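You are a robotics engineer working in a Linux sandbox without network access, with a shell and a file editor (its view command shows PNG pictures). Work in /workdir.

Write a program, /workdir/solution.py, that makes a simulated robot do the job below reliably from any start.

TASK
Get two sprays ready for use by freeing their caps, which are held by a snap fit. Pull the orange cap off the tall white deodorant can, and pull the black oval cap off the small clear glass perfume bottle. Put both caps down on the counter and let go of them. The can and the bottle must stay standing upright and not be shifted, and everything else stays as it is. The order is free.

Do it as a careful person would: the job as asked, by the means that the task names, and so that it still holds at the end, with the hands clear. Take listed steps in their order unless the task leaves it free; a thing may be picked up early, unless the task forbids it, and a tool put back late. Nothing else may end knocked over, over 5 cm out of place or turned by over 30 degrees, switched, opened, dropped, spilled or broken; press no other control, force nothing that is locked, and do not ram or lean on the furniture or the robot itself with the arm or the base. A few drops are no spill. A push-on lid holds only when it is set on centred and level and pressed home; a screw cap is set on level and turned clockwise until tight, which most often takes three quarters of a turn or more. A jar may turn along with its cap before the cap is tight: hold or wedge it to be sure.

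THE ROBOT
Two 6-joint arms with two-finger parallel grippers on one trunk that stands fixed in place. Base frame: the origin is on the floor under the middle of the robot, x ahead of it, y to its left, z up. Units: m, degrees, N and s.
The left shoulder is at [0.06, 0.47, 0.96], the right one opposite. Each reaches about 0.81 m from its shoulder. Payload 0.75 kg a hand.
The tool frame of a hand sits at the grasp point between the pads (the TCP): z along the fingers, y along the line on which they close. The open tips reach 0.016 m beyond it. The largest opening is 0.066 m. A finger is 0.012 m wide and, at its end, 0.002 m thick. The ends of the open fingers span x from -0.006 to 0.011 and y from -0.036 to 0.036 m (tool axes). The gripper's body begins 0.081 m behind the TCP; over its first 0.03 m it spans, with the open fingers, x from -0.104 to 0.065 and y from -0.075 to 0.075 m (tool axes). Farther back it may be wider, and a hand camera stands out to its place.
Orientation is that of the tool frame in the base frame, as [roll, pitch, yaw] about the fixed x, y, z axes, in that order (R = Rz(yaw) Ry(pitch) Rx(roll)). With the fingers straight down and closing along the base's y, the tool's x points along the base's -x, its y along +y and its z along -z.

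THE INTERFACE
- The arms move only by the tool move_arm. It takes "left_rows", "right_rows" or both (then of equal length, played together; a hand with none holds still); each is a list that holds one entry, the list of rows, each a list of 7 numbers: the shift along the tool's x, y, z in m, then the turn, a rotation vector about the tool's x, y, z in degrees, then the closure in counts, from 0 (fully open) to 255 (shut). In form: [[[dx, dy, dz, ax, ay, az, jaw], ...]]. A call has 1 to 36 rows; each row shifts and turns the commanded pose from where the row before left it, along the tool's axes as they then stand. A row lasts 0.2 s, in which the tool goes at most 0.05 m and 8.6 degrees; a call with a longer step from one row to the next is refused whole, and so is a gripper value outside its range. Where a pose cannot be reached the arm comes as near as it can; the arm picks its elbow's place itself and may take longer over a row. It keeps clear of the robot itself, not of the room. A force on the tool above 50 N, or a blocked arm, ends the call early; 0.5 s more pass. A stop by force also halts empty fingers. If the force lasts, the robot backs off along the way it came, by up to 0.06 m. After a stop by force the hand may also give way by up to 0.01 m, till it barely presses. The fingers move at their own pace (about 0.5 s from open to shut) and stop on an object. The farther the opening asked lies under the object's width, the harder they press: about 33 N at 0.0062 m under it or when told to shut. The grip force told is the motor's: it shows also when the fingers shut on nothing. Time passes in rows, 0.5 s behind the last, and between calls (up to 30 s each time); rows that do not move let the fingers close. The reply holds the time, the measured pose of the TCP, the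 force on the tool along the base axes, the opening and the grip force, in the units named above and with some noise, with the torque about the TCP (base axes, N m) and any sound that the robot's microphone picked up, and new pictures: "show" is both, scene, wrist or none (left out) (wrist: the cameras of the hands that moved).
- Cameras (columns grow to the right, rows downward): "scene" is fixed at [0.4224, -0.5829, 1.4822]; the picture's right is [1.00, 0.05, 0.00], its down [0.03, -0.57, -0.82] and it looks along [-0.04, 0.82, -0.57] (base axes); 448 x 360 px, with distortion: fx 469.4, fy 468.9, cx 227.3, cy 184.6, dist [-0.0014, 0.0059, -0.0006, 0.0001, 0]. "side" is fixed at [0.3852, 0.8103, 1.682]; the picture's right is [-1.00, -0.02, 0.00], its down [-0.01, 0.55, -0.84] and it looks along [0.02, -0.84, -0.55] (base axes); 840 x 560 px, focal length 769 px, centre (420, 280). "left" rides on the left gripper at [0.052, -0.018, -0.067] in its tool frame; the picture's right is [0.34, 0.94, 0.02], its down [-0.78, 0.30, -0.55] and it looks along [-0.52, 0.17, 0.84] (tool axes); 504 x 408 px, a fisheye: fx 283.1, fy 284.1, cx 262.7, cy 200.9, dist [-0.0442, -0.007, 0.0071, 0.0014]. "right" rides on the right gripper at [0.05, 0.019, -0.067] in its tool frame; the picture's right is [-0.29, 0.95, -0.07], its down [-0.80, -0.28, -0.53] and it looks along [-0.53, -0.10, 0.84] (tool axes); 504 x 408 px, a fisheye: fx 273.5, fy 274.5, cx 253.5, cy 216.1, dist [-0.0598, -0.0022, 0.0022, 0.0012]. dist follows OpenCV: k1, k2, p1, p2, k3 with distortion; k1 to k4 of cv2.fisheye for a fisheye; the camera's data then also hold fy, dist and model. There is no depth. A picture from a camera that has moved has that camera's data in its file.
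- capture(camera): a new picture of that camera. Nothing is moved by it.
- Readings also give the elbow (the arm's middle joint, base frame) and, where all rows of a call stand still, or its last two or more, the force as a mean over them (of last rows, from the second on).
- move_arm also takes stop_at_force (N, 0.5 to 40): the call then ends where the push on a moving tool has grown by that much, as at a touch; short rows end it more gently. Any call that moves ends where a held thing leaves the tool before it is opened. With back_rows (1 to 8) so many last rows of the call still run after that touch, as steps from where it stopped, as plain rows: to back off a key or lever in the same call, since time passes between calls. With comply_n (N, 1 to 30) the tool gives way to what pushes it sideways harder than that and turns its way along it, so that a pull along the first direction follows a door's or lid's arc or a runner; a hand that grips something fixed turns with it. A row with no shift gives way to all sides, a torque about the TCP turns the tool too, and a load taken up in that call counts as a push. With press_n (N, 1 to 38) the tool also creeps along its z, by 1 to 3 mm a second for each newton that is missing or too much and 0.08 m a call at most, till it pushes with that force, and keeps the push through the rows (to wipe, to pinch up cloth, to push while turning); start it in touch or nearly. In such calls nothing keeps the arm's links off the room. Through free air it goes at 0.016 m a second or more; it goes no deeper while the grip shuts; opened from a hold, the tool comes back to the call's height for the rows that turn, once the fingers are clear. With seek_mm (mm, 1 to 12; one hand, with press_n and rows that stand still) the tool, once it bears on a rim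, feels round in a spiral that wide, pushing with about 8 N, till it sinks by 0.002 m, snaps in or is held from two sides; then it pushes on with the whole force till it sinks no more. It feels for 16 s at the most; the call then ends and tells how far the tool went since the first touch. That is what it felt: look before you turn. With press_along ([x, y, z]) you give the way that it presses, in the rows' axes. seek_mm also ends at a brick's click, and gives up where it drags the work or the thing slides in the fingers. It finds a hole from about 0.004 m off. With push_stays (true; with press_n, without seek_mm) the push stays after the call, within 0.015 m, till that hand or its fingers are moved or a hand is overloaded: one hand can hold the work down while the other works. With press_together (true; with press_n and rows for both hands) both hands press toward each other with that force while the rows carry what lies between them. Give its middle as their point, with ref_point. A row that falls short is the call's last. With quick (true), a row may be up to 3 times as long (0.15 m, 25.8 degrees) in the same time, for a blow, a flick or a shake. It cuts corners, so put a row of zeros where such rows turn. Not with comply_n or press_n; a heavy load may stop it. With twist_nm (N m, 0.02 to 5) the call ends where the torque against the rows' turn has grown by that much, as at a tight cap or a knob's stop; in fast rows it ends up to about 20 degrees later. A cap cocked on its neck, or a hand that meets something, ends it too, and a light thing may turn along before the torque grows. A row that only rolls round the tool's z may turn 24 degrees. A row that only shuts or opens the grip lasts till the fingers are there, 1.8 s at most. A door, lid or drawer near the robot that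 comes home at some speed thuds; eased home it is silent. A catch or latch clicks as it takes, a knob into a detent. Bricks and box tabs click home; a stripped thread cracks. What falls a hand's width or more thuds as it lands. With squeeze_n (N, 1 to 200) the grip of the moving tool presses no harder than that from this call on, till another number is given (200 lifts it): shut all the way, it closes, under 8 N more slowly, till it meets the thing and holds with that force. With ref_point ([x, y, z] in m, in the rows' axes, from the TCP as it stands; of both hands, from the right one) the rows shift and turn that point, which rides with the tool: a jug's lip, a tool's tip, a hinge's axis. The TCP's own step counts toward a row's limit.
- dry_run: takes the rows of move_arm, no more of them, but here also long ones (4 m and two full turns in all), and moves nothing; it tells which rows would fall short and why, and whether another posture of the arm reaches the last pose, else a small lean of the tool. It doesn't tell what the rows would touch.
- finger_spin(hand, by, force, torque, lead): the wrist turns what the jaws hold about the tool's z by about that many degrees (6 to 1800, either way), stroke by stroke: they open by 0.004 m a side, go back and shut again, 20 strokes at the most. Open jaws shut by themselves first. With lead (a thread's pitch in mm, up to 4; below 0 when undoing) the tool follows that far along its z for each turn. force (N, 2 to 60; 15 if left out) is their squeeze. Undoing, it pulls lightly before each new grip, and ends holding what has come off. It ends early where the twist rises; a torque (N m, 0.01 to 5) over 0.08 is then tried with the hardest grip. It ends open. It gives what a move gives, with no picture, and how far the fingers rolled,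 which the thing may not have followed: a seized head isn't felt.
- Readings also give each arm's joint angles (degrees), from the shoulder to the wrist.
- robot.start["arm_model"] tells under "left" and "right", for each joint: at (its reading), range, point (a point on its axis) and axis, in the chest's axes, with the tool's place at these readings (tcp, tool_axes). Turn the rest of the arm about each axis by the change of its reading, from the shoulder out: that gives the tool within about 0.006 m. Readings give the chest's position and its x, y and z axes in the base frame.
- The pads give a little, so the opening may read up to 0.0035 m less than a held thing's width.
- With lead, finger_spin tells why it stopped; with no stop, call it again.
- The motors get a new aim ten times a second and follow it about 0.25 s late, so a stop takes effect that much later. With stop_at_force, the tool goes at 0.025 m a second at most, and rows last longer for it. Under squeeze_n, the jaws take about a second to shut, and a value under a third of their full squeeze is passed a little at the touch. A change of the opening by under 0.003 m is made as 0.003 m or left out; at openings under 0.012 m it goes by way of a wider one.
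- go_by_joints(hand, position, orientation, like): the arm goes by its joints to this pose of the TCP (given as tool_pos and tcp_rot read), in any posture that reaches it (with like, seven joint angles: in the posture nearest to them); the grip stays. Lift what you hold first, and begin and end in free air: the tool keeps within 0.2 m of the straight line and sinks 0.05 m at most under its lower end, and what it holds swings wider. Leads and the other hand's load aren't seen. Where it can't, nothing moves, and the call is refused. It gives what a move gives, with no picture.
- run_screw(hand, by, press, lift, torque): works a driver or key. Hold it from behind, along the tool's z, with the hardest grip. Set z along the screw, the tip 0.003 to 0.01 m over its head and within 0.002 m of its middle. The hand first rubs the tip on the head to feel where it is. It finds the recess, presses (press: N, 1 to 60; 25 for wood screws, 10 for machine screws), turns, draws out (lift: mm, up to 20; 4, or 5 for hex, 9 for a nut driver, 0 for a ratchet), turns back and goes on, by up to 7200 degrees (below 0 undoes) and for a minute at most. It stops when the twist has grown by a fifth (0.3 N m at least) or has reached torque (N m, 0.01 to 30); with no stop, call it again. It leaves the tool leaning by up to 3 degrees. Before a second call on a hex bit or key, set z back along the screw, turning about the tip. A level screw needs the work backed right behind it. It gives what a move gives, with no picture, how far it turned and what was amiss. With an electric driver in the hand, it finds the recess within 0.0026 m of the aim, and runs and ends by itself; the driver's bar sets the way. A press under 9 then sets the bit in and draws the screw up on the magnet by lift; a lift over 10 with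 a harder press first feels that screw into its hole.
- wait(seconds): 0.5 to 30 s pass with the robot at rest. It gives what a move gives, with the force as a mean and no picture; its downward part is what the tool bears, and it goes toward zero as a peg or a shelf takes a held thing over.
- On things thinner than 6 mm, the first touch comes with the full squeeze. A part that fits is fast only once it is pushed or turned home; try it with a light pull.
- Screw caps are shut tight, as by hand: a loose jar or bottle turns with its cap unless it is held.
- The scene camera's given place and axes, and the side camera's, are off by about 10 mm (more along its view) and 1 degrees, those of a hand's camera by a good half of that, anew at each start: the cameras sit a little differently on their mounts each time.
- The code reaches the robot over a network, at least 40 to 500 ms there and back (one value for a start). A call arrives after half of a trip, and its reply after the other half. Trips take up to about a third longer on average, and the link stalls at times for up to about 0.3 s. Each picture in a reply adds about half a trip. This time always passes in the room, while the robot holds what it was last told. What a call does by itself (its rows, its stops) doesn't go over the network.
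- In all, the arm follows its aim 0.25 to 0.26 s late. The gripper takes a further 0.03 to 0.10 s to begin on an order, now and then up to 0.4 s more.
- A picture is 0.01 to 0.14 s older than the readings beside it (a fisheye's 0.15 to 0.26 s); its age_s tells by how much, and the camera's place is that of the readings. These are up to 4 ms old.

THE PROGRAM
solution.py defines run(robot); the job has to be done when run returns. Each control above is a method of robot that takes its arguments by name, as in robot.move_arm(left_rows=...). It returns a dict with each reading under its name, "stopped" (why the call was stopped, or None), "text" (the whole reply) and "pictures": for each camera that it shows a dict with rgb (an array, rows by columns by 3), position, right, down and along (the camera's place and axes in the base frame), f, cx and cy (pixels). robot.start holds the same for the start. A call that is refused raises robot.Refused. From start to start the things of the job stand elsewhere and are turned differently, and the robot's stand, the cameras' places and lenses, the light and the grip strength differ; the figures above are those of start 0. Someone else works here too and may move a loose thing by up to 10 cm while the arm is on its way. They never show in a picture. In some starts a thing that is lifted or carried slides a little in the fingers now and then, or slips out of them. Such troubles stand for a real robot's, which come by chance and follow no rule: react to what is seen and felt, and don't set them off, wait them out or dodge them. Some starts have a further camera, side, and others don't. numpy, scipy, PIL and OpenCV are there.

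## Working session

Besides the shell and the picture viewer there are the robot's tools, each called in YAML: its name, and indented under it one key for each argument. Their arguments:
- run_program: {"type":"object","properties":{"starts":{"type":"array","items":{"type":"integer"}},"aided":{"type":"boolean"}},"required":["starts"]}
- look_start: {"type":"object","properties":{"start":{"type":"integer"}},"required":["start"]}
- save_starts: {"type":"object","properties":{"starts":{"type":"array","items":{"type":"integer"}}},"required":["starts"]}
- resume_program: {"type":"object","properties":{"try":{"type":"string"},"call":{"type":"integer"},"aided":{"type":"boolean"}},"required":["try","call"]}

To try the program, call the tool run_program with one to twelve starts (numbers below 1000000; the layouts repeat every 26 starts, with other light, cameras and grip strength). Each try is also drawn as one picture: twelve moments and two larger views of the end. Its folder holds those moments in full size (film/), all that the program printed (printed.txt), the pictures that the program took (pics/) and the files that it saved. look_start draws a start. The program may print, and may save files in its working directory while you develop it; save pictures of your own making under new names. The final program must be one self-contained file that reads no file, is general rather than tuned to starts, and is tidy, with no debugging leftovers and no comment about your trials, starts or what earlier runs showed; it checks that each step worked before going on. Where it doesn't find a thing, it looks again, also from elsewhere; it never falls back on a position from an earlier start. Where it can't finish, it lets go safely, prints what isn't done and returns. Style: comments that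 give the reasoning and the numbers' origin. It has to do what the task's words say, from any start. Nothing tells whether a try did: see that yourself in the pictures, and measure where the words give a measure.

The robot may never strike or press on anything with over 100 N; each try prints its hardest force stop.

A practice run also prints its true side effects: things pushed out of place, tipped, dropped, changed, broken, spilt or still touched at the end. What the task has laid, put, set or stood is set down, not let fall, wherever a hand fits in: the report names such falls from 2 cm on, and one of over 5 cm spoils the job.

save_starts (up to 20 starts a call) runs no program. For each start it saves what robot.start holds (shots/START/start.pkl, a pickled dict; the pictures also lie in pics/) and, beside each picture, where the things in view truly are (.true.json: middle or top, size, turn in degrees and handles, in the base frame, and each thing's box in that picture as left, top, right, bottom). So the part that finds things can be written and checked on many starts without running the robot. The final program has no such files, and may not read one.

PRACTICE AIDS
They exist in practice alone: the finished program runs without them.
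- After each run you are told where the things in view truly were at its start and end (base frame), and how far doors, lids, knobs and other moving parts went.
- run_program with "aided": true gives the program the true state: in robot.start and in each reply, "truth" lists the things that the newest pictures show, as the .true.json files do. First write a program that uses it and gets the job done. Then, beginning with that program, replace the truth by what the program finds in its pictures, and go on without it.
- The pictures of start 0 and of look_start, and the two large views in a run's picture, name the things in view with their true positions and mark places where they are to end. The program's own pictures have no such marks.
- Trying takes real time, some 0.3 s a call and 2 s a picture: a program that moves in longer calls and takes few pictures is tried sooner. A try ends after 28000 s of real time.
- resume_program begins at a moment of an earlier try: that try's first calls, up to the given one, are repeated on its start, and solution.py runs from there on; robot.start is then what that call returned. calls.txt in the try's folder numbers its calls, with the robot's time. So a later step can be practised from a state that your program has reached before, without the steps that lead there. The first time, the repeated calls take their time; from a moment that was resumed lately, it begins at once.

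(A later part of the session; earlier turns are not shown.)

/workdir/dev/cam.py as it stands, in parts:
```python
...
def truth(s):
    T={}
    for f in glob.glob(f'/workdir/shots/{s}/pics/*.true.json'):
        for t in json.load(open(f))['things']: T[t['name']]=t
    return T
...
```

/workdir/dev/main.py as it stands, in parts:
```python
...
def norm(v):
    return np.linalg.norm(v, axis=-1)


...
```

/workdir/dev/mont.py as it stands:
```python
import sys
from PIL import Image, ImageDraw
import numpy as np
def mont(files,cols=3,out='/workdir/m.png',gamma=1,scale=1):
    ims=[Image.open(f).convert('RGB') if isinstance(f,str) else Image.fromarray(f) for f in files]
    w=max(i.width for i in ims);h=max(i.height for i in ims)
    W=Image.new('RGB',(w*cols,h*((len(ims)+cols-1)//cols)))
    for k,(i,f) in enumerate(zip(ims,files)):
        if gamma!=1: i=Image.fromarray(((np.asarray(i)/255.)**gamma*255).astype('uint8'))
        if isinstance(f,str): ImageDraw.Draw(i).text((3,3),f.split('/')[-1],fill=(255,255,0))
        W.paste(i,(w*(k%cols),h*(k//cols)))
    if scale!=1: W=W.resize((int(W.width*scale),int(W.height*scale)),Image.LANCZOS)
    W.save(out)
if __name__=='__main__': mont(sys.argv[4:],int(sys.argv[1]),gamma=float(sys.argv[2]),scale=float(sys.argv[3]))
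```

```bash
cd /workdir/dev; sed -n 800,1172p main.py; cat wrap.py
```

```text
        self.trim = {h: np.zeros((3, 6)) for h in SIDE}

    def pose(self, hand):
        axes = Rotation.from_euler("xyz", self.reply[f"{hand}_tcp_rot"], degrees=True)
        return np.array(self.reply[f"{hand}_tool_pos"]), axes.as_matrix()

    def opening(self, hand):
        return self.reply[f"{hand}_opening"]

    def joints(self, hand):
        """Joint readings, mirrored to one convention and refined by the finer TCP reading."""
        q = np.delete(self.reply[f"{hand}_joint angles"], 2) * DEG
        q[[0, 3, 5]] *= -SIDE[hand]
        rate = link_rates(q)[2]
        miss = self.pose(hand)[0] - SHOULDER[hand] - links(q)[2]
        return q + rate @ np.linalg.solve(rate.T @ rate + 0.01 * np.eye(3), miss)

    def command_for(self, hand, q, push=0.0):
        """The pose to command so that the joints rest at q and push up with `push` newtons."""
        direction = self.direction[hand]
        lead = self.trim[hand][direction, range(6)] - lag(q, direction)
        strain = push * link_rates(q)[2][:, 2] / STIFFNESS
        strain[:3] /= max(1, abs(strain[1]) / MOST_STRAIN)  # beyond that, the wrist does the work
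        _, _, tcp, axes = links(q + lead + strain)
        return tcp + SHOULDER[hand], axes

    def anchor(self, hand):
        """Lean back a little to an absolute pose: rows count from the command, which can't be read."""
        tcp, axes = self.command[hand] = self.command_for(hand, self.joints(hand) - [0, 3 * DEG, 0, 0, 0, 0])
        self.reply = self.robot.go_by_joints(
            hand=hand, position=tcp.tolist(), like=self.reply[f"{hand}_joint angles"],
            orientation=Rotation.from_matrix(axes).as_euler("xyz", degrees=True).tolist())

    def send(self, poses, **options):
        """Play lists of command poses, of one or both hands, and come to rest; False if stopped."""
        rows = {h: [] for h in poses}
        for targets in zip(*poses.values()):
            steps = {h: (self.command[h][1].T @ (tcp - self.command[h][0]),
                         rotvec(self.command[h][1].T @ axes)) for h, (tcp, axes) in zip(poses, targets)}
            # A row may go 0.05 m and 8.6 degrees.
            parts = 1 + int(max(max(norm(s) / 0.045, norm(r) / (8 * DEG)) for s, r in steps.values()))
            for h, (shift, spin) in steps.items():
                rows[h] += [np.r_[rotmat(-spin * k / parts) @ shift / parts, spin / DEG / parts]
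                            for k in range(parts)]
            self.command.update(zip(poses, targets))
        rows = {h: [r.tolist() + [self.jaw[h]] for r in rows[h] + [np.zeros(6)] * 2] for h in rows}
        for first in range(0, max(map(len, rows.values())), 36):
            self.reply = self.robot.move_arm(
                **{f"{h}_rows": [rows[h][first:first + 36]] for h in rows}, **options)
            self.heard += self.reply.get("heard") or ""
            if self.reply["stopped"]:
                if "now the measured" in self.reply["stopped"]:
                    self.command.update({h: self.pose(h) for h in rows})
                return False
        return True

    def follow(self, hand, waypoints, pace=0.03):
        """Go through joint waypoints by about `pace` metres a row.

        Friction alone can trip the force limit of a stretched arm, so after a stop the
        arm goes on more slowly, but only as long as it gets anywhere.
        """
        start = self.joints(hand)
        way = subdivide([start, *waypoints], pace)
        poses = []
        for here, there in zip(way, way[1:]):
            moving = abs(there - here) > 0.08 * DEG
            self.direction[hand][moving] = np.sign(there - here)[moving]
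            poses.append(self.command_for(hand, there))
        if self.send({hand: poses}):
            return
        here, why = self.joints(hand), self.reply["stopped"]
        if "force" not in why or distance(start, here) < 0.003 or pace < 0.004:
            raise Setback(f"the {hand} arm was {why}")
        done = norm(way[:-1] - here).argmin()
        self.follow(hand, way[done + 1:], pace / 1.5)

    def settle(self, hand, goal, within):
        """Correct until the TCP is within these level (along, across) and upright distances."""
        for tries_left in range(5, -1, -1):
            q = self.joints(hand)
            (_, _, tcp, axes), (_, _, goal_tcp, goal_axes) = links(q), links(goal)
            miss, closing = goal_tcp - tcp, goal_axes[:, 1]
            excess = abs(np.array([np.cross(closing, UP), closing, UP]) @ miss) / within
            if excess.max() < 1 or not tries_left:
                return excess.max()
            # Position counts far more than turn here; the damping spares a stretched elbow.
            _, _, shift_rate, turn_rate = link_rates(q)
            rate = np.c_[shift_rate, 0.04 * turn_rate]
            change = rate @ np.linalg.solve(rate.T @ rate + 0.03**2 * np.eye(6),
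                                            np.r_[miss, 0.04 * rotvec(goal_axes @ axes.T)])
            direction = self.direction[hand]
            self.trim[hand][direction, range(6)] += (0.8 * change).clip(-0.7 * DEG, 0.7 * DEG)
            moving = abs(change) * norm(shift_rate) > 0.0007
            direction[moving] = np.sign(change[moving])
            self.send({hand: [self.command_for(hand, goal)]})

    def set_opening(self, hand, opening, **options):
        self.jaw[hand] = round(SHUT * max(0, 1 - opening / FULL_OPENING))
        self.send({hand: [self.command[hand]] * 2}, **options)


# ---------------------------------------------------------------- the job

# Where a hand looks over the counter from: x, y toward its own side, heading toward the
# middle and pitch in degrees. At LOOKOUT_Z the fingertips clear the can by 10 cm.
LOOKOUTS = ((0.33, 0.11, 10, 60), (0.33, 0.27, 35, 62), (0.43, 0.22, 55, 66),
            (0.30, 0.20, -15, 65), (0.42, 0.36, 75, 60), (0.28, 0.33, 20, 75))
LOOKOUT_Z = 1.21
# Pulls in N at the motors. The first is no harder than needed. Pads creep under a long
# load, so a cap on which they slide is taken anew and tugged briskly.
PULLS = (range(9, 46, 4), (12, 36), (12, 44), (12, 44))
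ATTEMPTS = 3


class Job:
    def __init__(self, robot):
        self.robot = robot
        self.arms = Arms(robot)
        self.world = World()
        self.carried = None  # the grip on a cap that has come off
        self.engaged = {}  # hand: the grip whose spray is between its fingers

    # -- looking

    def view(self, camera):
        """A new picture; that of a hand also refines the calibration of its arm."""
        view = View(self.robot.capture(camera=camera)["pictures"][camera])
        if camera in SIDE:
            world, opening = self.world, self.arms.opening(camera)
            view.hand, view.joints = camera, self.arms.joints(camera)
            if opening > FULL_OPENING - 0.0005 and world.mount[camera][2] < 0.9:
                world.mount[camera] = max(world.mount[camera], fit_mount(view, *self.arms.pose(camera)),
                                          key=lambda mount: mount[2])
            world.see_room(view)
            tcp, axes = world.tool(camera, view.joints)
            finger = np.vstack([*FINGER_EDGES, [-0.03, 0.042, -0.07], [0.025, 0.07, -0.05]])
            finger[:, 1] -= (FULL_OPENING - opening) / 2
            for side in (1, -1):
                view.hide(tcp + finger * [1, side, 1] @ axes.T)
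        return view

    def survey(self):
        """Find the capped sprays: where the sightings from several sides agree best."""
        world = self.world
        sightings = {spray: [] for spray in SPRAYS if spray not in world.bare}
        views, agreed = [], {}
        for number in range(len(LOOKOUTS)):
            for hand in SIDE:
                self.go_to_lookout(hand, number)
            cameras = self.robot.start["pictures"] if number % 2 else SIDE
            for view in map(self.view, cameras):
                views.append(view)
                for spray, found in sightings.items():
                    # The box spans all of the counter that the arms can work on.
                    middle = np.array([0.5, 0, world.counter + spray.cap_middle])
                    found += [s for s in find_caps(view, spray, middle, np.array([0.25, 0.5, 0.04]), 3)
                              if s.match > 0.6]
            agreed = {spray: self.agreeing(found) for spray, found in sightings.items()}
            if number and all(agreed.values()):
                break
        for spray, group in agreed.items():
            if group:
                world.relocate(spray, group)
        if world.located:
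            world.map_counter(views)

    @staticmethod
    def agreeing(sightings):
        """The hand cameras' part of the strongest group of sightings at one place."""
        groups = [[t for t in sightings if norm(t.middle - s.middle) < 0.04] for s in sightings]
        groups = [g for g in groups if len({id(s.view) for s in g}) > 1]
        best = max(groups, key=lambda g: sum(s.match - 0.55 for s in g), default=[])
        close = sorted((s for s in best if s.view.hand), key=lambda s: -s.match)
        return close if close and close[0].match > 0.72 else []

    def sight(self, hand, spray):
        """Look at the cap from close by; False if it doesn't show. Raises if it was moved."""
        world, view = self.world, self.view(hand)
        expected = world.foot(spray) + spray.cap_middle * UP
        for span, count, enough in ((0.025, 1, 0.6), (0.14, 3, 0.8)):
            found = find_caps(view, spray, expected, np.array([span, span, 0.025]), count)
            if found and found[0].match > enough and world.see_cap(spray, found[0]):
                return True
            if found and found[0].match > 0.8:
                world.relocate(spray, found[:1])
                raise Setback(f"the {spray.name} is no longer where it was")
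        return False

    # -- going places

    def travel(self, hand, goal):
        arms, other = self.arms, OTHER[hand]
        if not in_range(goal, 4 * DEG):
            raise Setback(f"the {hand} arm does not reach")
        obstacle = self.world.balls(other, arms.joints(other), arms.opening(other))
        arms.follow(hand, plan_route(self.world, hand, arms.joints(hand), goal, obstacle,
                                     arms.opening(hand), bool(self.carried and self.carried.hand == hand)))

    def go_to_lookout(self, hand, number=1):
        x, y, heading, pitch = LOOKOUTS[number]
        self.travel(hand, solve_joints(np.array([x, y * SIDE[hand], LOOKOUT_Z]) - SHOULDER[hand],
                                       pointing(-heading * SIDE[hand] * DEG, pitch * DEG)))

    def slide(self, grip, start, end):
        """Move slowly along a grip's way in, between two shares of the standoff."""
        way = [grip.joints(self.world, out) for out in np.linspace(start, end, 5)[1:]]
        if not in_range(np.array(way), 4 * DEG).all():
            raise Setback(f"the {grip.hand} arm does not reach")
        self.arms.follow(grip.hand, way, pace=0.012)
        return way[-1]

    def line_up(self, grip):
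        """Bring the open hand before the spray and sight the cap from two distances."""
        self.travel(grip.hand, grip.joints(self.world, 1))
        if not self.sight(grip.hand, grip.spray):
            raise Setback(f"the {grip.hand} hand does not see the cap of the {grip.spray.name}")
        self.slide(grip, 1, NEAR)
        self.sight(grip.hand, grip.spray)

    def take(self, grip, start):
        """Go in, shut the fingers, and check by their opening what they hold."""
        arms, hand = self.arms, grip.hand
        arms.set_opening(hand, grip.width + 2 * PLAY)
        self.engaged[hand] = grip
        goal = self.slide(grip, start, 0)
        if arms.settle(hand, goal, (0.003, 0.001, 0.003)) > 3:
            raise Setback(f"the {hand} hand does not get to its place at the {grip.spray.name}")
        arms.set_opening(hand, 0, squeeze_n=7)  # under 8 N the fingers close slowly
        arms.set_opening(hand, 0, squeeze_n=200)
        # The pads give by up to 3.5 mm, and a thin cap by about as much.
        if not -0.007 < arms.opening(hand) - grip.width < 0.002:
            raise Setback(f"the {hand} hand shut to {arms.opening(hand)} m at the {grip.spray.name}")

    def withdraw(self, hand):
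        grip = self.engaged.pop(hand)
        self.arms.set_opening(hand, grip.width + 2 * PLAY)
        self.slide(grip, 0, 1)
        self.arms.set_opening(hand, FULL_OPENING)

    # -- the steps

    def pull(self, holder, puller, forces):
        """Pull with one force after another while the holder bears down; True if the cap came."""
        arms = self.arms
        gripped = {h: arms.joints(h) for h in SIDE}
        apart = arms.pose(puller)[0][2] - arms.pose(holder)[0][2]
        arms.direction = {h: np.zeros(6, int) for h in SIDE}  # mid-way in the joints' friction
        arms.heard = ""
        for force in forces:
            # The pulling arm's gears swallow a good quarter of the force.
            arms.send({holder: [arms.command_for(holder, gripped[holder], -0.75 * force - 3)],
                       puller: [arms.command_for(puller, gripped[puller], force)]})
            gave = arms.pose(puller)[0][2] - arms.pose(holder)[0][2] > apart + 0.004
            # What gives without a pop is the pads, unless the pull is too light for that.
            freed = "pop" in arms.heard or (gave and force <= 9)
            if freed or gave:
                break
        gripped[puller] = arms.joints(puller)
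        easing = np.linspace(force, 0, 5)[1:]
        arms.send({holder: [arms.command_for(holder, gripped[holder], -0.75 * f - 3) for f in easing],
                   puller: [arms.command_for(puller, gripped[puller], f * (not freed)) for f in easing]})
        return freed

    def put_down(self, grip):
        """Set the cap on the nearest bare patch of counter that leaves room for the hand."""
        world, arms, hand, spray = self.world, self.arms, grip.hand, grip.spray
        if arms.opening(hand) < 0.008:  # half of the slimmer cap
            self.carried = None
            arms.set_opening(hand, FULL_OPENING)
            raise Setback(f"the cap of the {spray.name} has slipped out of the fingers")
        # Under 40 degrees of pitch the hand's camera would meet the counter. The squat cap
        # rights itself from that lean; the slim one would topple, so it is laid on its side.
        lying = spray.oval and grip.pitch < 34 * DEG
        pitch = 90 * DEG if lying else max(grip.pitch, 38 * DEG)
        height = 0.017 if lying else grip.height - spray.cap_middle + spray.cap_half_height
        spots = grid(world.MAP_X[::3], world.MAP_Y[::3], [world.counter + height])
        axes = pointing(world.heading(hand, spots), np.full(len(spots), pitch))
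        q = world.joints(hand, spots, axes)
        usable = in_range(q) & in_range(world.joints(hand, spots + 0.04 * UP, axes))
        spots, axes, q = spots[usable], axes[usable], q[usable]
        balls, other = world.balls(hand, q), world.balls(OTHER[hand], arms.joints(OTHER[hand]))
        cost = (3 * norm(spots - world.foot(spray))
                + 3 * crowding(world.on_map(world.free, spots), 0.09, 0.03)
                + 3 * crowding(np.minimum(world.gap(*balls), ball_gap(balls, other)), 0.06, 0.02)
                + crowding(q[:, 2], 50 * DEG, CROOK))
        for waiting in world.located - world.bare:
            cost += 3 * crowding(norm(spots - world.foot(waiting)), 0.2, 0)
        if not np.isfinite(cost).any():
            raise Setback("no bare patch of counter is in reach")
        spot, axes = spots[cost.argmin()], axes[cost.argmin()]
        self.travel(hand, world.joints(hand, spot + 0.04 * UP, axes))
        arms.follow(hand, [world.joints(hand, spot + 0.012 * UP, axes)], pace=0.008)
        # The force reading is too rough for a touch: the counter is where the hand stops sinking.
        above = arms.pose(hand)[0][2] - 0.012
        for rest in np.arange(0.008, -0.02, -0.003):
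            arms.send({hand: [arms.command_for(hand, world.joints(hand, spot + rest * UP, axes))]})
            if arms.pose(hand)[0][2] - above - rest > 0.003:
                break
        arms.set_opening(hand, grip.width + 0.004)  # by a hair first, so that the cap settles
        arms.set_opening(hand, FULL_OPENING)
        self.carried = None
        arms.follow(hand, [world.joints(hand, spot - 0.03 * axes[:, 2] + 0.04 * UP, axes)], pace=0.012)
        world.laid[spray] = spot

    def uncap(self, spray):
        if spray not in self.world.located:
            raise Setback(f"the {spray.name} is not to be seen")
        hold, pull = plan_grips(self.world, spray)
        # The puller takes its bearings first: later the dark holder stands behind the cap.
        self.go_to_lookout(hold.hand)
        self.line_up(pull)
        self.slide(pull, NEAR, 1)
        self.go_to_lookout(pull.hand)
        self.line_up(hold)
        self.take(hold, NEAR)
        self.travel(pull.hand, pull.joints(self.world, 1))
        for forces in PULLS:
            self.take(pull, 1)
            if self.pull(hold.hand, pull.hand, forces):
                break
            self.withdraw(pull.hand)
        else:
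            raise Setback(f"the fingers keep sliding on the cap of the {spray.name}")
        self.carried = self.engaged.pop(pull.hand)
        self.world.bare.add(spray)
        q = self.arms.joints(pull.hand)
        risen = self.world.tool(pull.hand, q)[0][2] - self.world.counter - pull.height
        self.arms.follow(pull.hand, [raised(q, max(0, LIFT - risen))], pace=0.008)

    def clear_hands(self):
        """Put down what is carried, let go of the spray, the holder last, and lift both hands."""
        if self.carried:
            self.put_down(self.carried)
        for grip in sorted(self.engaged.values(), key=lambda grip: not grip.pulling):
            if OTHER[grip.hand] not in self.engaged:
                self.go_to_lookout(OTHER[grip.hand])
            self.withdraw(grip.hand)
        for hand in SIDE:
            self.go_to_lookout(hand)

    def attempt(self, step, *args):
        """Run a step and tell whether it worked."""
        try:
            step(*args)
        except (Setback, self.robot.Refused) as trouble:
            print(f"Setback: {trouble}.")
            return False
        return True

    def run(self):
        for hand in SIDE:
            view = View(self.robot.start["pictures"][hand])
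            self.world.mount[hand] = fit_mount(view, *self.arms.pose(hand))
        for hand in SIDE:
            self.arms.anchor(hand)
        all_well = False
        for spray in SPRAYS * ATTEMPTS:
            if spray in self.world.bare:
                continue
            all_well = (all_well or self.attempt(self.survey)) and self.attempt(self.uncap, spray)
            if not any(self.attempt(self.clear_hands) for _ in range(ATTEMPTS)):
                print("Not done: the hands are not clear.")
                break
        for spray in SPRAYS:
            if spray not in self.world.bare:
                print(f"Not done: the cap is still on the {spray.name}.")
            elif spray not in self.world.laid:
                print(f"Not done: the cap of the {spray.name} is off, but was not put on the counter.")


def run(robot):
    Job(robot).run()


# ---- development wrapper
import pickle, time, traceback
np.set_printoptions(precision=1, suppress=True, linewidth=200)
class _Rec:
    def __init__(s, robot):
        s._r = robot; s.start = robot.start; s.Refused = robot.Refused; s.log = [("start", {}, robot.start)]; s.T = {}
    def __getattr__(s, name):
        def f(**kw):
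            r = getattr(s._r, name)(**kw); s.log.append((name, kw, r))
            for t in r.get("truth", []): s.T[t["name"]] = t
            extra = [l for l in r["text"].split("\n") if not l.startswith(("left", "right", "chest", "clock", "picture"))]
            if extra and name != "capture": _say("   !!", len(s.log) - 1, " | ".join(extra)[:400])
            return r
        return f
_out = open("dbg.txt", "w")
def _say(*a): print(*a, file=_out, flush=True)
def _tr(job, spray):
    n = ("small perfume bottle", "black perfume cap") if spray.oval else ("deodorant can", "deodorant cap")
    return [(t["centre"], t.get("yaw"), t.get("tilt")) for t in (job.robot.T.get(k) for k in n) if t]
def _hook(cls, name, after):
    f = getattr(cls, name)
    def g(self, *a, **k):
        t = time.process_time()
        try: r = f(self, *a, **k)
        except Setback as e:
            _say("  setback in", name, e); raise
        after(self, r, time.process_time() - t, *a); return r
    setattr(cls, name, g)
def _g(g): return f"{g.hand} head {(g.heading/DEG+180)%360-180:.0f} pitch {g.pitch/DEG:.0f} h {g.height} short {g.short} so {STANDOFFS.index(g.standoff)} w {g.width*1e3:.1f}"
def _n(o): return f"#{len(o.robot.log)-1}"
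_pg = plan_grips
def plan_grips(w, sp):
    t = time.process_time(); a, b = _pg(w, sp); A, B = (w.balls(g.hand, g.joints(w), g.width) for g in (a, b))
    _say("plan", sp.name, "hold", _g(a), "| pull", _g(b), f"gaps {w.gap(*A,sp)*1e3:.0f} {w.gap(*B,sp)*1e3:.0f} {ball_gap(A,B)*1e3:.0f} {time.process_time()-t:.0f}s"); return a, b
_hook(Job, "survey", lambda s, r, t, *a: _say(_n(s), "survey", [(x.name, s.world.foot(x) * 1e3, round(s.world.yaw(x) / DEG)) for x in s.world.located], "mount", [round(float(m[2]), 2) for m in s.world.mount.values()], "off", s.world.x[:12] / DEG, s.world.x[12:18] * 1e3, f"{t:.1f}s"))
_hook(World, "see_cap", lambda s, r, t, sp, g: _say("    cap", sp.name[:4], g.view.hand, f"match {g.match:.2f}", "seen", g.middle * 1e3, f"{g.yaw/DEG%180:.0f}", "ok" if r else "REJECTED", "->", s.foot(sp) * 1e3, f"{s.yaw(sp)/DEG%180:.0f}"))
_hook(Job, "sight", lambda s, r, t, h, sp, *a: r or _say(_n(s), "sight FAILED", h))
_hook(Arms, "settle", lambda s, r, t, h, g, w: _say(_n(s), "settle", h, f"{r:.2f}", (links(s.joints(h))[2] - links(g)[2]) * 1e3, rotvec(links(s.joints(h))[3] @ links(g)[3].T) / DEG, "q", s.joints(h) / DEG, s.reply[h + "_force"]))
_hook(Job, "slide", lambda s, r, t, g, a, b, *c: b or _say(_n(s), "slid", g.hand, (links(s.arms.joints(g.hand))[2] - links(r)[2]) * 1e3))
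_hook(Job, "take", lambda s, r, t, g, *a: _say(_n(s), "took", g.hand, s.arms.opening(g.hand), s.arms.reply[g.hand + "_grip_force"], _tr(s, g.spray)))
_hook(Job, "put_down", lambda s, r, t, g, *a: _say(_n(s), "put", s.world.laid.get(g.spray, np.zeros(3)) * 1e3, _tr(s, g.spray)))
_hook(Arms, "set_opening", lambda s, r, t, h, o: 0 < o < 0.066 and _say(_n(s), "opening", h, round(o, 4), s.opening(h)))
_pull = Job.pull
def _p(s, *a):
    n = len(s.robot.log); p0 = {h: s.arms.pose(h)[0] for h in SIDE}
    try: return _pull(s, *a)
    finally:
        L = [r for _, _, r in s.robot.log[n:]]; r = L[max(len(L) - 2, 0)]
        _say("PULLED", s.engaged[a[1]].spray.name[:4], a[1], f"r {norm(links(s.arms.joints(a[1]))[2]):.2f} pitch {s.engaged[a[1]].pitch/DEG:.0f} ff", list(a[2])[max(len(L) - 2, 0)], s.arms.heard, "grip", r[a[1] + "_grip_force"], "open", L[0][a[1] + "_opening"], L[-1][a[1] + "_opening"], "holder drift", (s.arms.pose(a[0])[0] - p0[a[0]]) * 1e3)
        for k, (_, _, r) in enumerate(s.robot.log[n:]):
            if "left_force" in r: _say("    pull", n + k, *[f"{h[0]} {(np.array(r[h+'_tool_pos'])-p0[h])*1e3} F{np.array(r[h+'_force']).round()} {r[h+'_opening']}" for h in SIDE])
Job.pull = _p
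_run = run
def run(robot):
    rec = _Rec(robot)
    try: _run(rec)
    except Exception:
        _say(traceback.format_exc()); print(traceback.format_exc()[-600:])
    finally:
        F = [(round(float(norm(np.array(r[h + "_force"])))), k) for k, (_, _, r) in enumerate(rec.log) for h in SIDE if h + "_force" in r]
        _say("max force read", max(F), "cpu", round(time.process_time()))
        pickle.dump(rec.log, open("log.pkl", "wb"))
def _save(s):
    w, a = s.world, s.arms
    pickle.dump(dict(x=w.x, P=w.covariance, mount=w.mount, free=w.free.astype("f2"), cl=w.to_clutter.astype("f2"), bare=[k.oval for k in w.bare], jaw=a.jaw, command=a.command, direction=a.direction, trim=a.trim,
        engaged={h: (g.hand, g.spray.oval, g.pulling, g.standoff, g.heading, g.pitch, g.height, g.short) for h, g in s.engaged.items()}), open(f"state{len(s.robot.log)-1}.pkl", "wb"))
_hook(Job, "take", lambda s, *a: _save(s))
_hook(Job, "survey", lambda s, *a: s.world.free is not None and _save(s))
def _load(s, blob):
    import base64, zlib
    d = pickle.loads(zlib.decompress(base64.b64decode(blob))); w, a = s.world, s.arms; sp = lambda o: BOTTLE if o else CAN
    w.x, w.covariance, w.mount, w.free, w.to_clutter = d["x"], d["P"], d["mount"], d["free"].astype("f4"), d["cl"].astype("f4")
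    w.located = set(SPRAYS); w.bare = set(map(sp, d["bare"])); a.jaw, a.command, a.direction, a.trim = d["jaw"], d["command"], d["direction"], d["trim"]
    s.engaged = {h: Grip(g[0], sp(g[1]), *g[2:]) for h, g in d["engaged"].items()}
```

```bash
cd /workdir/dev; cat testplan.py; cat show.sh res.sh; ls; ls ../runs | tail -30
```

```text
from main import *
import cam,pickle,time,sys
def g(g): return f"{g.hand[0]} hd {(g.heading/DEG+180)%360-180:.0f} p {g.pitch/DEG:.0f} h {g.height} s {g.short} so {STANDOFFS.index(g.standoff)}"
class R: pass
for s in map(int,sys.argv[1:]) if sys.argv[1:] else range(26):
    T=cam.truth(s); r=R(); r.start=pickle.load(open(f'../shots/{s}/start.pkl','rb')); j=Job(r); w=j.world
    for h in SIDE: w.mount[h]=fit_mount(View(r.start['pictures'][h]),*j.arms.pose(h))
    for sp,n in ((CAN,'deodorant can'),(BOTTLE,'small perfume bottle')):
        w.x[w.PLACE[sp]]=*T[n]['centre'][:2],T[n]['yaw']*DEG; w.located.add(sp); w.x[w.COUNTER]=T[n]['foot_top_z'][0]
    o=[]
    for sp in SPRAYS:
        t=time.time()
        try:
            a,b=plan_grips(w,sp); A,B=(w.balls(k.hand,k.joints(w),k.width) for k in (a,b))
            o.append(f"{g(a)} / {g(b)} gaps {w.gap(*A,sp)*1e3:.0f} {w.gap(*B,sp)*1e3:.0f} {ball_gap(A,B)*1e3:.0f} {time.time()-t:.0f}s")
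        except Setback as e: o.append(str(e))
        w.bare.add(sp)
    print(s,' || '.join(o),flush=True)
# usage: show.sh pattern run...
p="$1"; shift
for r in "$@"; do for d in /workdir/runs/$r; do echo "== $(basename $d)"; grep -E "$p" $d/dbg.txt | cut -c1-230; done; done
# usage: res.sh statefile experiment.py  -> solution.py with _BLOB
cd /workdir/dev; python3 -c "
import base64,zlib,sys
print('_BLOB=%r'%base64.b64encode(zlib.compress(open('$1','rb').read())).decode())" > blob.py; cat main.py wrap.py blob.py $2 > ../solution.py
blob.py
build.sh
cam.py
caps.py
exp_common.py
fiterr.py
fitfinger.py
fitlag.py
fitshape.py
kin.py
main.py
main_v1.py
model.pkl
mont.py
p1.txt
p2.txt
res.sh
seehand.py
show.sh
testplan.py
wrap.py
x_can.py
x_fric.py
x_hand.py
x_w.py
008_start21
008_start5
009_start0
009_start4
010_start0
010_start4
011_start4
012_start0
012_start4
012_start7
012_start9
013_start7
013_start9
014_start9
015_start9
016_start9
017_start1
017_start10
017_start11
017_start2
017_start3
017_start5
017_start6
017_start8
018_start1053
018_start1055
018_start1056
018_start1057
018_start1062
018_start1065
```

```bash
cd /workdir/dev; cat ../runs/018_start1055/dbg.txt | cut -c1-260; echo; cat ../runs/018_start1056/dbg.txt | cut -c1-300 | head -30
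```

```text
    cap perf right match 0.98 seen [434.9 -97.  932.8] 95 ok -> [436.5 -98.4 854.4] 99
    cap perf left match 0.98 seen [444.8 -89.3 932.5] 101 ok -> [434.8 -98.9 855.9] 99
    cap perf right match 0.97 seen [435.9 -93.7 934.3] 98 ok -> [434.8 -98.8 856.1] 98
    cap perf left match 0.94 seen [ 436.7 -106.   929.9] 109 ok -> [435.3 -98.9 855.4] 98
    cap deod left match 0.93 seen [ 435.1  -25.7 1048.8] 0 ok -> [435.4 -20.7 854.8] 0
    cap deod left match 0.93 seen [ 435.3  -26.1 1048.5] 0 ok -> [435.8 -21.2 854.5] 0
    cap deod right match 0.85 seen [ 431.2  -12.1 1052.1] 0 ok -> [434.2 -19.2 855. ] 0
    cap deod left match 0.83 seen [ 438.    -8.5 1050.3] 0 ok -> [432.8 -17.6 855.3] 0
    cap deod right match 0.79 seen [ 427.8  -23.5 1057.9] 0 ok -> [432.5 -18.  855.6] 0
#12 survey [('perfume bottle', array([435.1, -99.5, 855.6]), 98), ('deodorant can', array([432.5, -18. , 855.6]), 0)] mount [0.98, 1.0] off [-0.1 -0.3 -0.1 -1.4 -0.4  3.1  0.3  0.1  0.2 -3.8  1.2 -1.2] [ 0.1  0.   0.3 -0.1 -0.1 -0.2] 3.2s
plan perfume bottle hold right head 0 pitch 30 h 0.033 short 0.007 so 0 w 23.0 | pull left head -102 pitch 28 h 0.085 short 0.007 so 0 w 29.5 gaps 49 23 7 3s
    cap perf left match 0.89 seen [430.  -98.6 935.5] 86 ok -> [433.2 -98.1 856.7] 98
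    cap perf left match 0.91 seen [432.6 -98.1 934.9] 93 ok -> [433.1 -98.  856.8] 97
    cap perf right match 0.92 seen [ 431.8 -100.5  935.4] 96 ok -> [431.  -99.3 857.7] 97
    cap perf right match 0.85 seen [431.1 -96.9 936.9] 82 ok -> [431.2 -98.8 857.5] 97
#24 opening right 0.037 0.037
#25 slid right [ 0.3 -0.4 -0.4]
#25 settle right 0.30 [ 0.3 -0.4 -0.4] [-0.2 -0.1 -0. ] q [  25.5   31.1   98.2   79.8   55.4 -119.2] [-14.1, -7.4, 3.9]
#27 took right 0.0216 31.7 [([0.435, -0.094, 0.887], -85.0, 0), ([0.435, -0.094, 0.934], -85.0, 0)]
#29 opening left 0.0435 0.043
#30 slid left [0.9 0.4 0.9]
#30 settle left 0.45 [0.9 0.4 0.9] [0.2 0.  0.2] q [-71.1  57.7  38.3  63.5  66.6 -87.1] [-10.9, 28.3, -0.1]
#32 took left 0.0292 32.3 [([0.435, -0.094, 0.887], -85.0, 0), ([0.435, -0.094, 0.934], -85.0, 0)]
   !! 34 heard: pop
PULLED perf left r 0.68 pitch 28 ff 13 pop grip 31.3 open 0.0292 0.0292 holder drift [ 0.6 -0.2 -0.2]
    pull 33 l [0.1 0.  0.2] F[ -9.  25. -13.] 0.0292 r [ 0.2 -0.1  0. ] F[-0.  1.  8.] 0.0216
    pull 34 l [ 3.2 -1.4 14.5] F[ 1. -1. -7.] 0.0292 r [ 0.2 -0.6 -0.5] F[ 2.  1. 10.] 0.0216
    pull 35 l [ 4.  -3.2 23.1] F[-7. 20. -2.] 0.0292 r [ 0.6 -0.2 -0.2] F[ 3. -1.  2.] 0.0214
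   !! 37 heard: thud | stopped in row 19 (left hand): the held thing left the tool; the commanded pose is now the measured one
  setback in put_down the left arm was stopped in row 19 (left hand): the held thing left the tool; the commanded pose is now the measured one
  setback in put_down the cap of the perfume bottle has slipped out of the fingers
#40 opening right 0.037 0.0366
plan deodorant can hold left head -118 pitch 18 h 0.07 short 0.0 so 0 w 46.0 | pull right head 46 pitch 56 h 0.192 short 0.009 so 0 w 37.0 gaps 37 50 52 4s
    cap deod right match 0.83 seen [ 428.3  -18.5 1053.9] 0 ok -> [429.2 -18.  857.5] 0
    cap deod right match 0.74 seen [ 428.7  -17.6 1053.5] 0 ok -> [429.  -18.  857.5] 0
    cap deod left match 0.91 seen [ 428.7  -17.6 1053.7] 0 ok -> [428.8 -17.5 856.5] 0
    cap deod left match 0.75 seen [ 428.2  -18.1 1054.8] 0 ok -> [428.9 -17.4 856.4] 0
#56 opening left 0.06 0.06
#57 slid left [ 0.8 -1.  10.1]
#58 settle left 0.87 [ 0.5 -1.1  2. ] [-0.4 -0.1  0.3] q [-35.2  52.9  57.4 -74.   77.6 103.9] [0.0, 0.5, 4.0]
#60 took left 0.0428 31.9 [([0.432, -0.012, 0.951], -177.0, 0), ([0.432, -0.012, 1.053], -177.0, 0)]
#62 opening right 0.051 0.0506
#63 slid right [0.3 4.6 2.8]
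#64 settle right 0.84 [1.5 1.5 2.5] [ 0.   0.1 -0.1] q [51.  22.9 64.6  0.4 57.   7.3] [15.8, 19.3, 6.8]
#66 took right 0.0361 31.9 [([0.432, -0.012, 0.951], -177.0, 0), ([0.432, -0.012, 1.053], -177.0, 0)]
PULLED deod right r 0.60 pitch 56 ff 13  grip 32.1 open 0.035 0.034 holder drift [ 1.6 -0.1  3.7]
    pull 67 l [0.3 0.1 0.4] F[1. 0. 3.] 0.0426 r [-0.2 -0.4  3. ] F[-14. -17. -21.] 0.035
    pull 68 l [1.6 0.3 0.6] F[ 18. -12.   6.] 0.0426 r [1.2 0.8 6.4] F[ -2.  -4. -13.] 0.0343
    pull 69 l [ 1.6 -0.1  3.7] F[ 14. -10.  -3.] 0.0426 r [ 1.1 -0.3  9.9] F[-15. -20. -13.] 0.034
#70 opening right 0.051 0.0511
#73 opening right 0.051 0.0511
#74 slid right [-0.4 -1.   0. ]
#74 settle right 0.40 [-0.4 -1.   0. ] [-0.3  0.3  0.1] q [51.  22.4 65.8  0.5 56.8  7. ] [-14.6, -16.5, -6.4]
#76 took right 0.0359 32.0 [([0.434, -0.012, 0.954], -177.0, 1), ([0.432, -0.012, 1.056], -172.0, 1)]
   !! 78 heard: pop
PULLED deod right r 0.61 pitch 56 ff 36 pop grip 32.3 open 0.0359 0.0359 holder drift [ 0.1  1.  -0.3]
    pull 77 l [0.8 0.3 4.6] F[ 5. -4.  7.] 0.0423 r [0.3 0.4 5.3] F[ -6.  -6. -14.] 0.0359
    pull 78 l [ 0.4  2.6 -5.7] F[ 5. -5. 21.] 0.0419 r [ 0.9  1.  58.4] F[ 1.  3. -6.] 0.0359
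    pull 79 l [ 0.1  1.  -0.3] F[-12.   9.  -4.] 0.0419 r [ 1.7  0.1 57.9] F[ -8. -11. -11.] 0.0359
#87 opening right 0.041 0.0414
#89 put [ 380.  -165.   869.4] [([0.435, -0.009, 0.956], -177.0, 1), ([0.39, -0.153, 0.874], -173.0, 0)]
#91 opening left 0.06 0.0598
max force read (37, 36) cpu 15

    cap perf right match 0.98 seen [ 521.5 -200.2  944.6] 90 ok -> [ 522.3 -201.1  865.7] 100
    cap perf left match 0.98 seen [ 538.6 -189.4  934.2] 101 ok -> [ 522.9 -199.7  862.4] 100
    cap perf left match 0.95 seen [ 525.7 -221.8  926.1] 105 ok -> [ 524.2 -202.4  861.7] 100
    cap perf right match 0.95 seen [ 522.6 -204.2  948.6] 92 ok -> [ 523.4 -202.2  863.1] 100
    cap deod left match 0.90 seen [ 395.4  116.5 1062.7] 0 ok -> [396.8 108.3 866.5] 0
    cap deod left match 0.89 seen [ 395.5  116.5 1062.6] 0 ok -> [396.4 107.9 867. ] 0
    cap deod right match 0.80 seen [ 402.5  100.9 1068.5] 0 ok -> [397.3 108.8 867.1] 0
    cap deod right match 0.80 seen [ 402.6  101.  1068.2] 0 ok -> [397.2 108.6 867.2] 0
    cap deod left match 0.73 seen [ 393.5  106.3 1061.6] 0 ok -> [397.1 108.2 867.3] 0
#12 survey [('perfume bottle', array([ 520.6, -196.9,  867.3]), 101), ('deodorant can', array([397.1, 108.2, 867.3]), 0)] mount [0.97, 0.98] off [-0.3 -0.1 -0.4 -0.2 -2.2  0.5  0.6  0.  -0.1 -1.8 -1.6 -1.5] [ 0.2  0.   0.4 -0.2 -0.  -0.6] 3.4s
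    cap perf right match 0.98 seen [ 521.4 -196.   944. ] 92 ok -> [ 521.4 -196.3  866.8] 98
    cap perf left match 0.97 seen [ 527.8 -203.8  937.2] 99 ok -> [ 522.3 -196.8  866.6] 99
    cap perf left match 0.95 seen [ 532.8 -219.8  929.3] 107 ok -> [ 522.8 -197.9  866.2] 100
    cap perf right match 0.94 seen [ 520.3 -196.6  945.1] 93 ok -> [ 522.5 -197.7  866.2] 99
    cap deod left match 0.89 seen [ 397.9  108.  1063.5] 0 ok -> [399.1 108.2 866.3] 0
    cap deod right match 0.85 seen [ 396.5  105.5 1065.3] 0 ok -> [399.1 107.7 866.3] 0
    cap deod left match 0.75 seen [ 398.4  106.5 1062.5] 0 ok -> [399.  107.5 866.3] 0
    cap deod left match 0.73 seen [ 399.1  108.2 1062.3] 0 ok -> [399.1 107.5 866.3] 0
    cap deod left match 0.66 seen [ 400.   104.4 1059.4] 0 ok -> [399.1 107.4 866.2] 0
#24 survey [('perfume bottle', array([ 522.6, -197.5,  866.2]), 99), ('deodorant can', array([399.1, 107.4, 866.2]), 0)] mount [0.97, 0.98] off [-0.2 -0.  -0.4 -0.2 -2.4  0.6  0.3  0.1 -0.1 -1.7 -1.8 -1.7] [ 0.   0.5  0.5 -0.1 -0.4 -0.5] 3.4s
plan deodorant can hold right head 112 pitch 18 h 0.07 short 0.0 so 0 w 46.0 | pull left head -47 pitch 44 h 0.192 short 0.009 so 0 w 37.0 gaps 38 51 50 4s
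    cap deod left match 0.87 seen [ 396.5  107.5 1065.3] 0 ok -> [397.9 107.5 866.8] 0
    cap deod left match 0.80 seen [ 396.2  108.4 1064.7] 0 ok -> [397.4 107.7 867.3] 0
    cap deod right match 0.86 seen [ 392.4  107.9 1063.4] 0 ok -> [396.9 107.6 866.2] 0
    cap deod right match 0.94 seen [ 395.7  106.7 1061.9] 0 ok -> [396.3 107.2 866. ] 0
#36 opening right 0.06 0.06
#37 slid right [-1.3  1.4 -0.1]
#37 settle right 0.70 [-1.3  1.4 -0.1] [ 0.2 -0.1  0.1] q [ 44.4  55.9  49.   79.   65.9 -97.7] [-16.3, -17.6, 2.8]
#39 took right 0.0428 30.8 [([0.389, 0.109, 0.961], 66.0, 0), ([0.389, 0.109, 1.064], 66.0, 0)]
#41 opening left 0.051 0.0512
```

```bash
cd /workdir/dev; python3 -c "
import cam,numpy as np
for s in range(26):
    T=cam.truth(s); c=T['deodorant can']; b=T['small perfume bottle']
    C=np.array(c['centre'][:2]);B=np.array(b['centre'][:2])
    L=np.array([.06,.47]);R=np.array([.06,-.47])
    print(s,'can',(C*1e3).round(),'L %.0f R %.0f'%(np.linalg.norm(C-L)*1e3,np.linalg.norm(C-R)*1e3),'bot',(B*1e3).round(),round(b['yaw']%180),'L %.0f R %.0f'%(np.linalg.norm(B-L)*1e3,np.linalg.norm(B-R)*1e3),'d %.0f'%(np.linalg.norm(B-C)*1e3))
"; nproc
```

```text
0 can [528.  -5.] L 667 R 660 bot [ 504. -120.] 100 L 738 R 565 d 117
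1 can [396.  55.] L 534 R 623 bot [ 435. -217.] 90 L 783 R 452 d 275
2 can [368.   6.] L 557 R 567 bot [ 463. -147.] 94 L 737 R 516 d 180
3 can [588. 135.] L 625 R 803 bot [ 526. -128.] 93 L 758 R 578 d 270
4 can [396. 100.] L 500 R 662 bot [ 467. -119.] 103 L 716 R 537 d 230
5 can [456. 146.] L 512 R 732 bot [ 466. -186.] 77 L 771 R 495 d 332
6 can [347. 103.] L 466 R 641 bot [480. -94.] 89 L 703 R 564 d 238
7 can [349.  50.] L 510 R 595 bot [ 461. -136.] 88 L 727 R 522 d 217
8 can [389.  -4.] L 577 R 570 bot [ 458. -192.] 83 L 772 R 485 d 200
9 can [373. 188.] L 421 R 729 bot [440. -59.] 103 L 651 R 560 d 256
10 can [477.  -9.] L 635 R 622 bot [ 437. -124.] 72 L 704 R 512 d 122
11 can [540.   8.] L 666 R 677 bot [ 461. -129.] 105 L 721 R 526 d 158
12 can [484. 258.] L 474 R 842 bot [ 428. -111.] 97 L 688 R 514 d 373
13 can [386. -21.] L 589 R 555 bot [ 458. -171.] 96 L 755 R 498 d 166
14 can [524. 121.] L 581 R 751 bot [ 477. -178.] 95 L 771 R 509 d 303
15 can [432. -12.] L 609 R 590 bot [434. -94.] 95 L 677 R 530 d 82
16 can [389. 108.] L 489 R 665 bot [ 511. -193.] 93 L 802 R 529 d 325
17 can [462. 112.] L 538 R 707 bot [ 517. -190.] 94 L 803 R 536 d 307
18 can [495. -21.] L 656 R 625 bot [505. -87.] 77 L 713 R 587 d 67
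19 can [375. 106.] L 481 R 657 bot [ 426. -230.] 96 L 790 R 438 d 340
20 can [455. -97.] L 691 R 543 bot [ 468. -177.] 95 L 765 R 502 d 81
21 can [466. 114.] L 540 R 711 bot [ 461. -148.] 96 L 737 R 514 d 262
22 can [402.  22.] L 564 R 599 bot [ 432. -162.] 95 L 733 R 483 d 186
23 can [528. 152.] L 566 R 778 bot [ 491. -118.] 70 L 729 R 556 d 273
24 can [530. 124.] L 584 R 757 bot [ 473. -114.] 74 L 715 R 545 d 245
25 can [455.  70.] L 562 R 669 bot [488. -71.] 106 L 690 R 585 d 145
2
```

```bash
cd /workdir/dev; ls ../runs/018_start1055/pics/*.png; python3 mont.py 2 1.0 1.3 $(ls ../runs/018_start1055/pics/*.png | tail -8 | sed -n '2p;4p;6p;8p')
```

```text
../runs/018_start1055/pics/000_left.png
../runs/018_start1055/pics/000_right.png
../runs/018_start1055/pics/000_scene.png
../runs/018_start1055/pics/000_side.png
../runs/018_start1055/pics/006_left.png
../runs/018_start1055/pics/007_right.png
../runs/018_start1055/pics/011_scene.png
../runs/018_start1055/pics/012_right.png
../runs/018_start1055/pics/013_left.png
../runs/018_start1055/pics/014_side.png
../runs/018_start1055/pics/019_left.png
../runs/018_start1055/pics/021_left.png
../runs/018_start1055/pics/027_right.png
../runs/018_start1055/pics/029_right.png
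../runs/018_start1055/pics/062_right.png
../runs/018_start1055/pics/065_right.png
../runs/018_start1055/pics/070_left.png
../runs/018_start1055/pics/073_left.png
```

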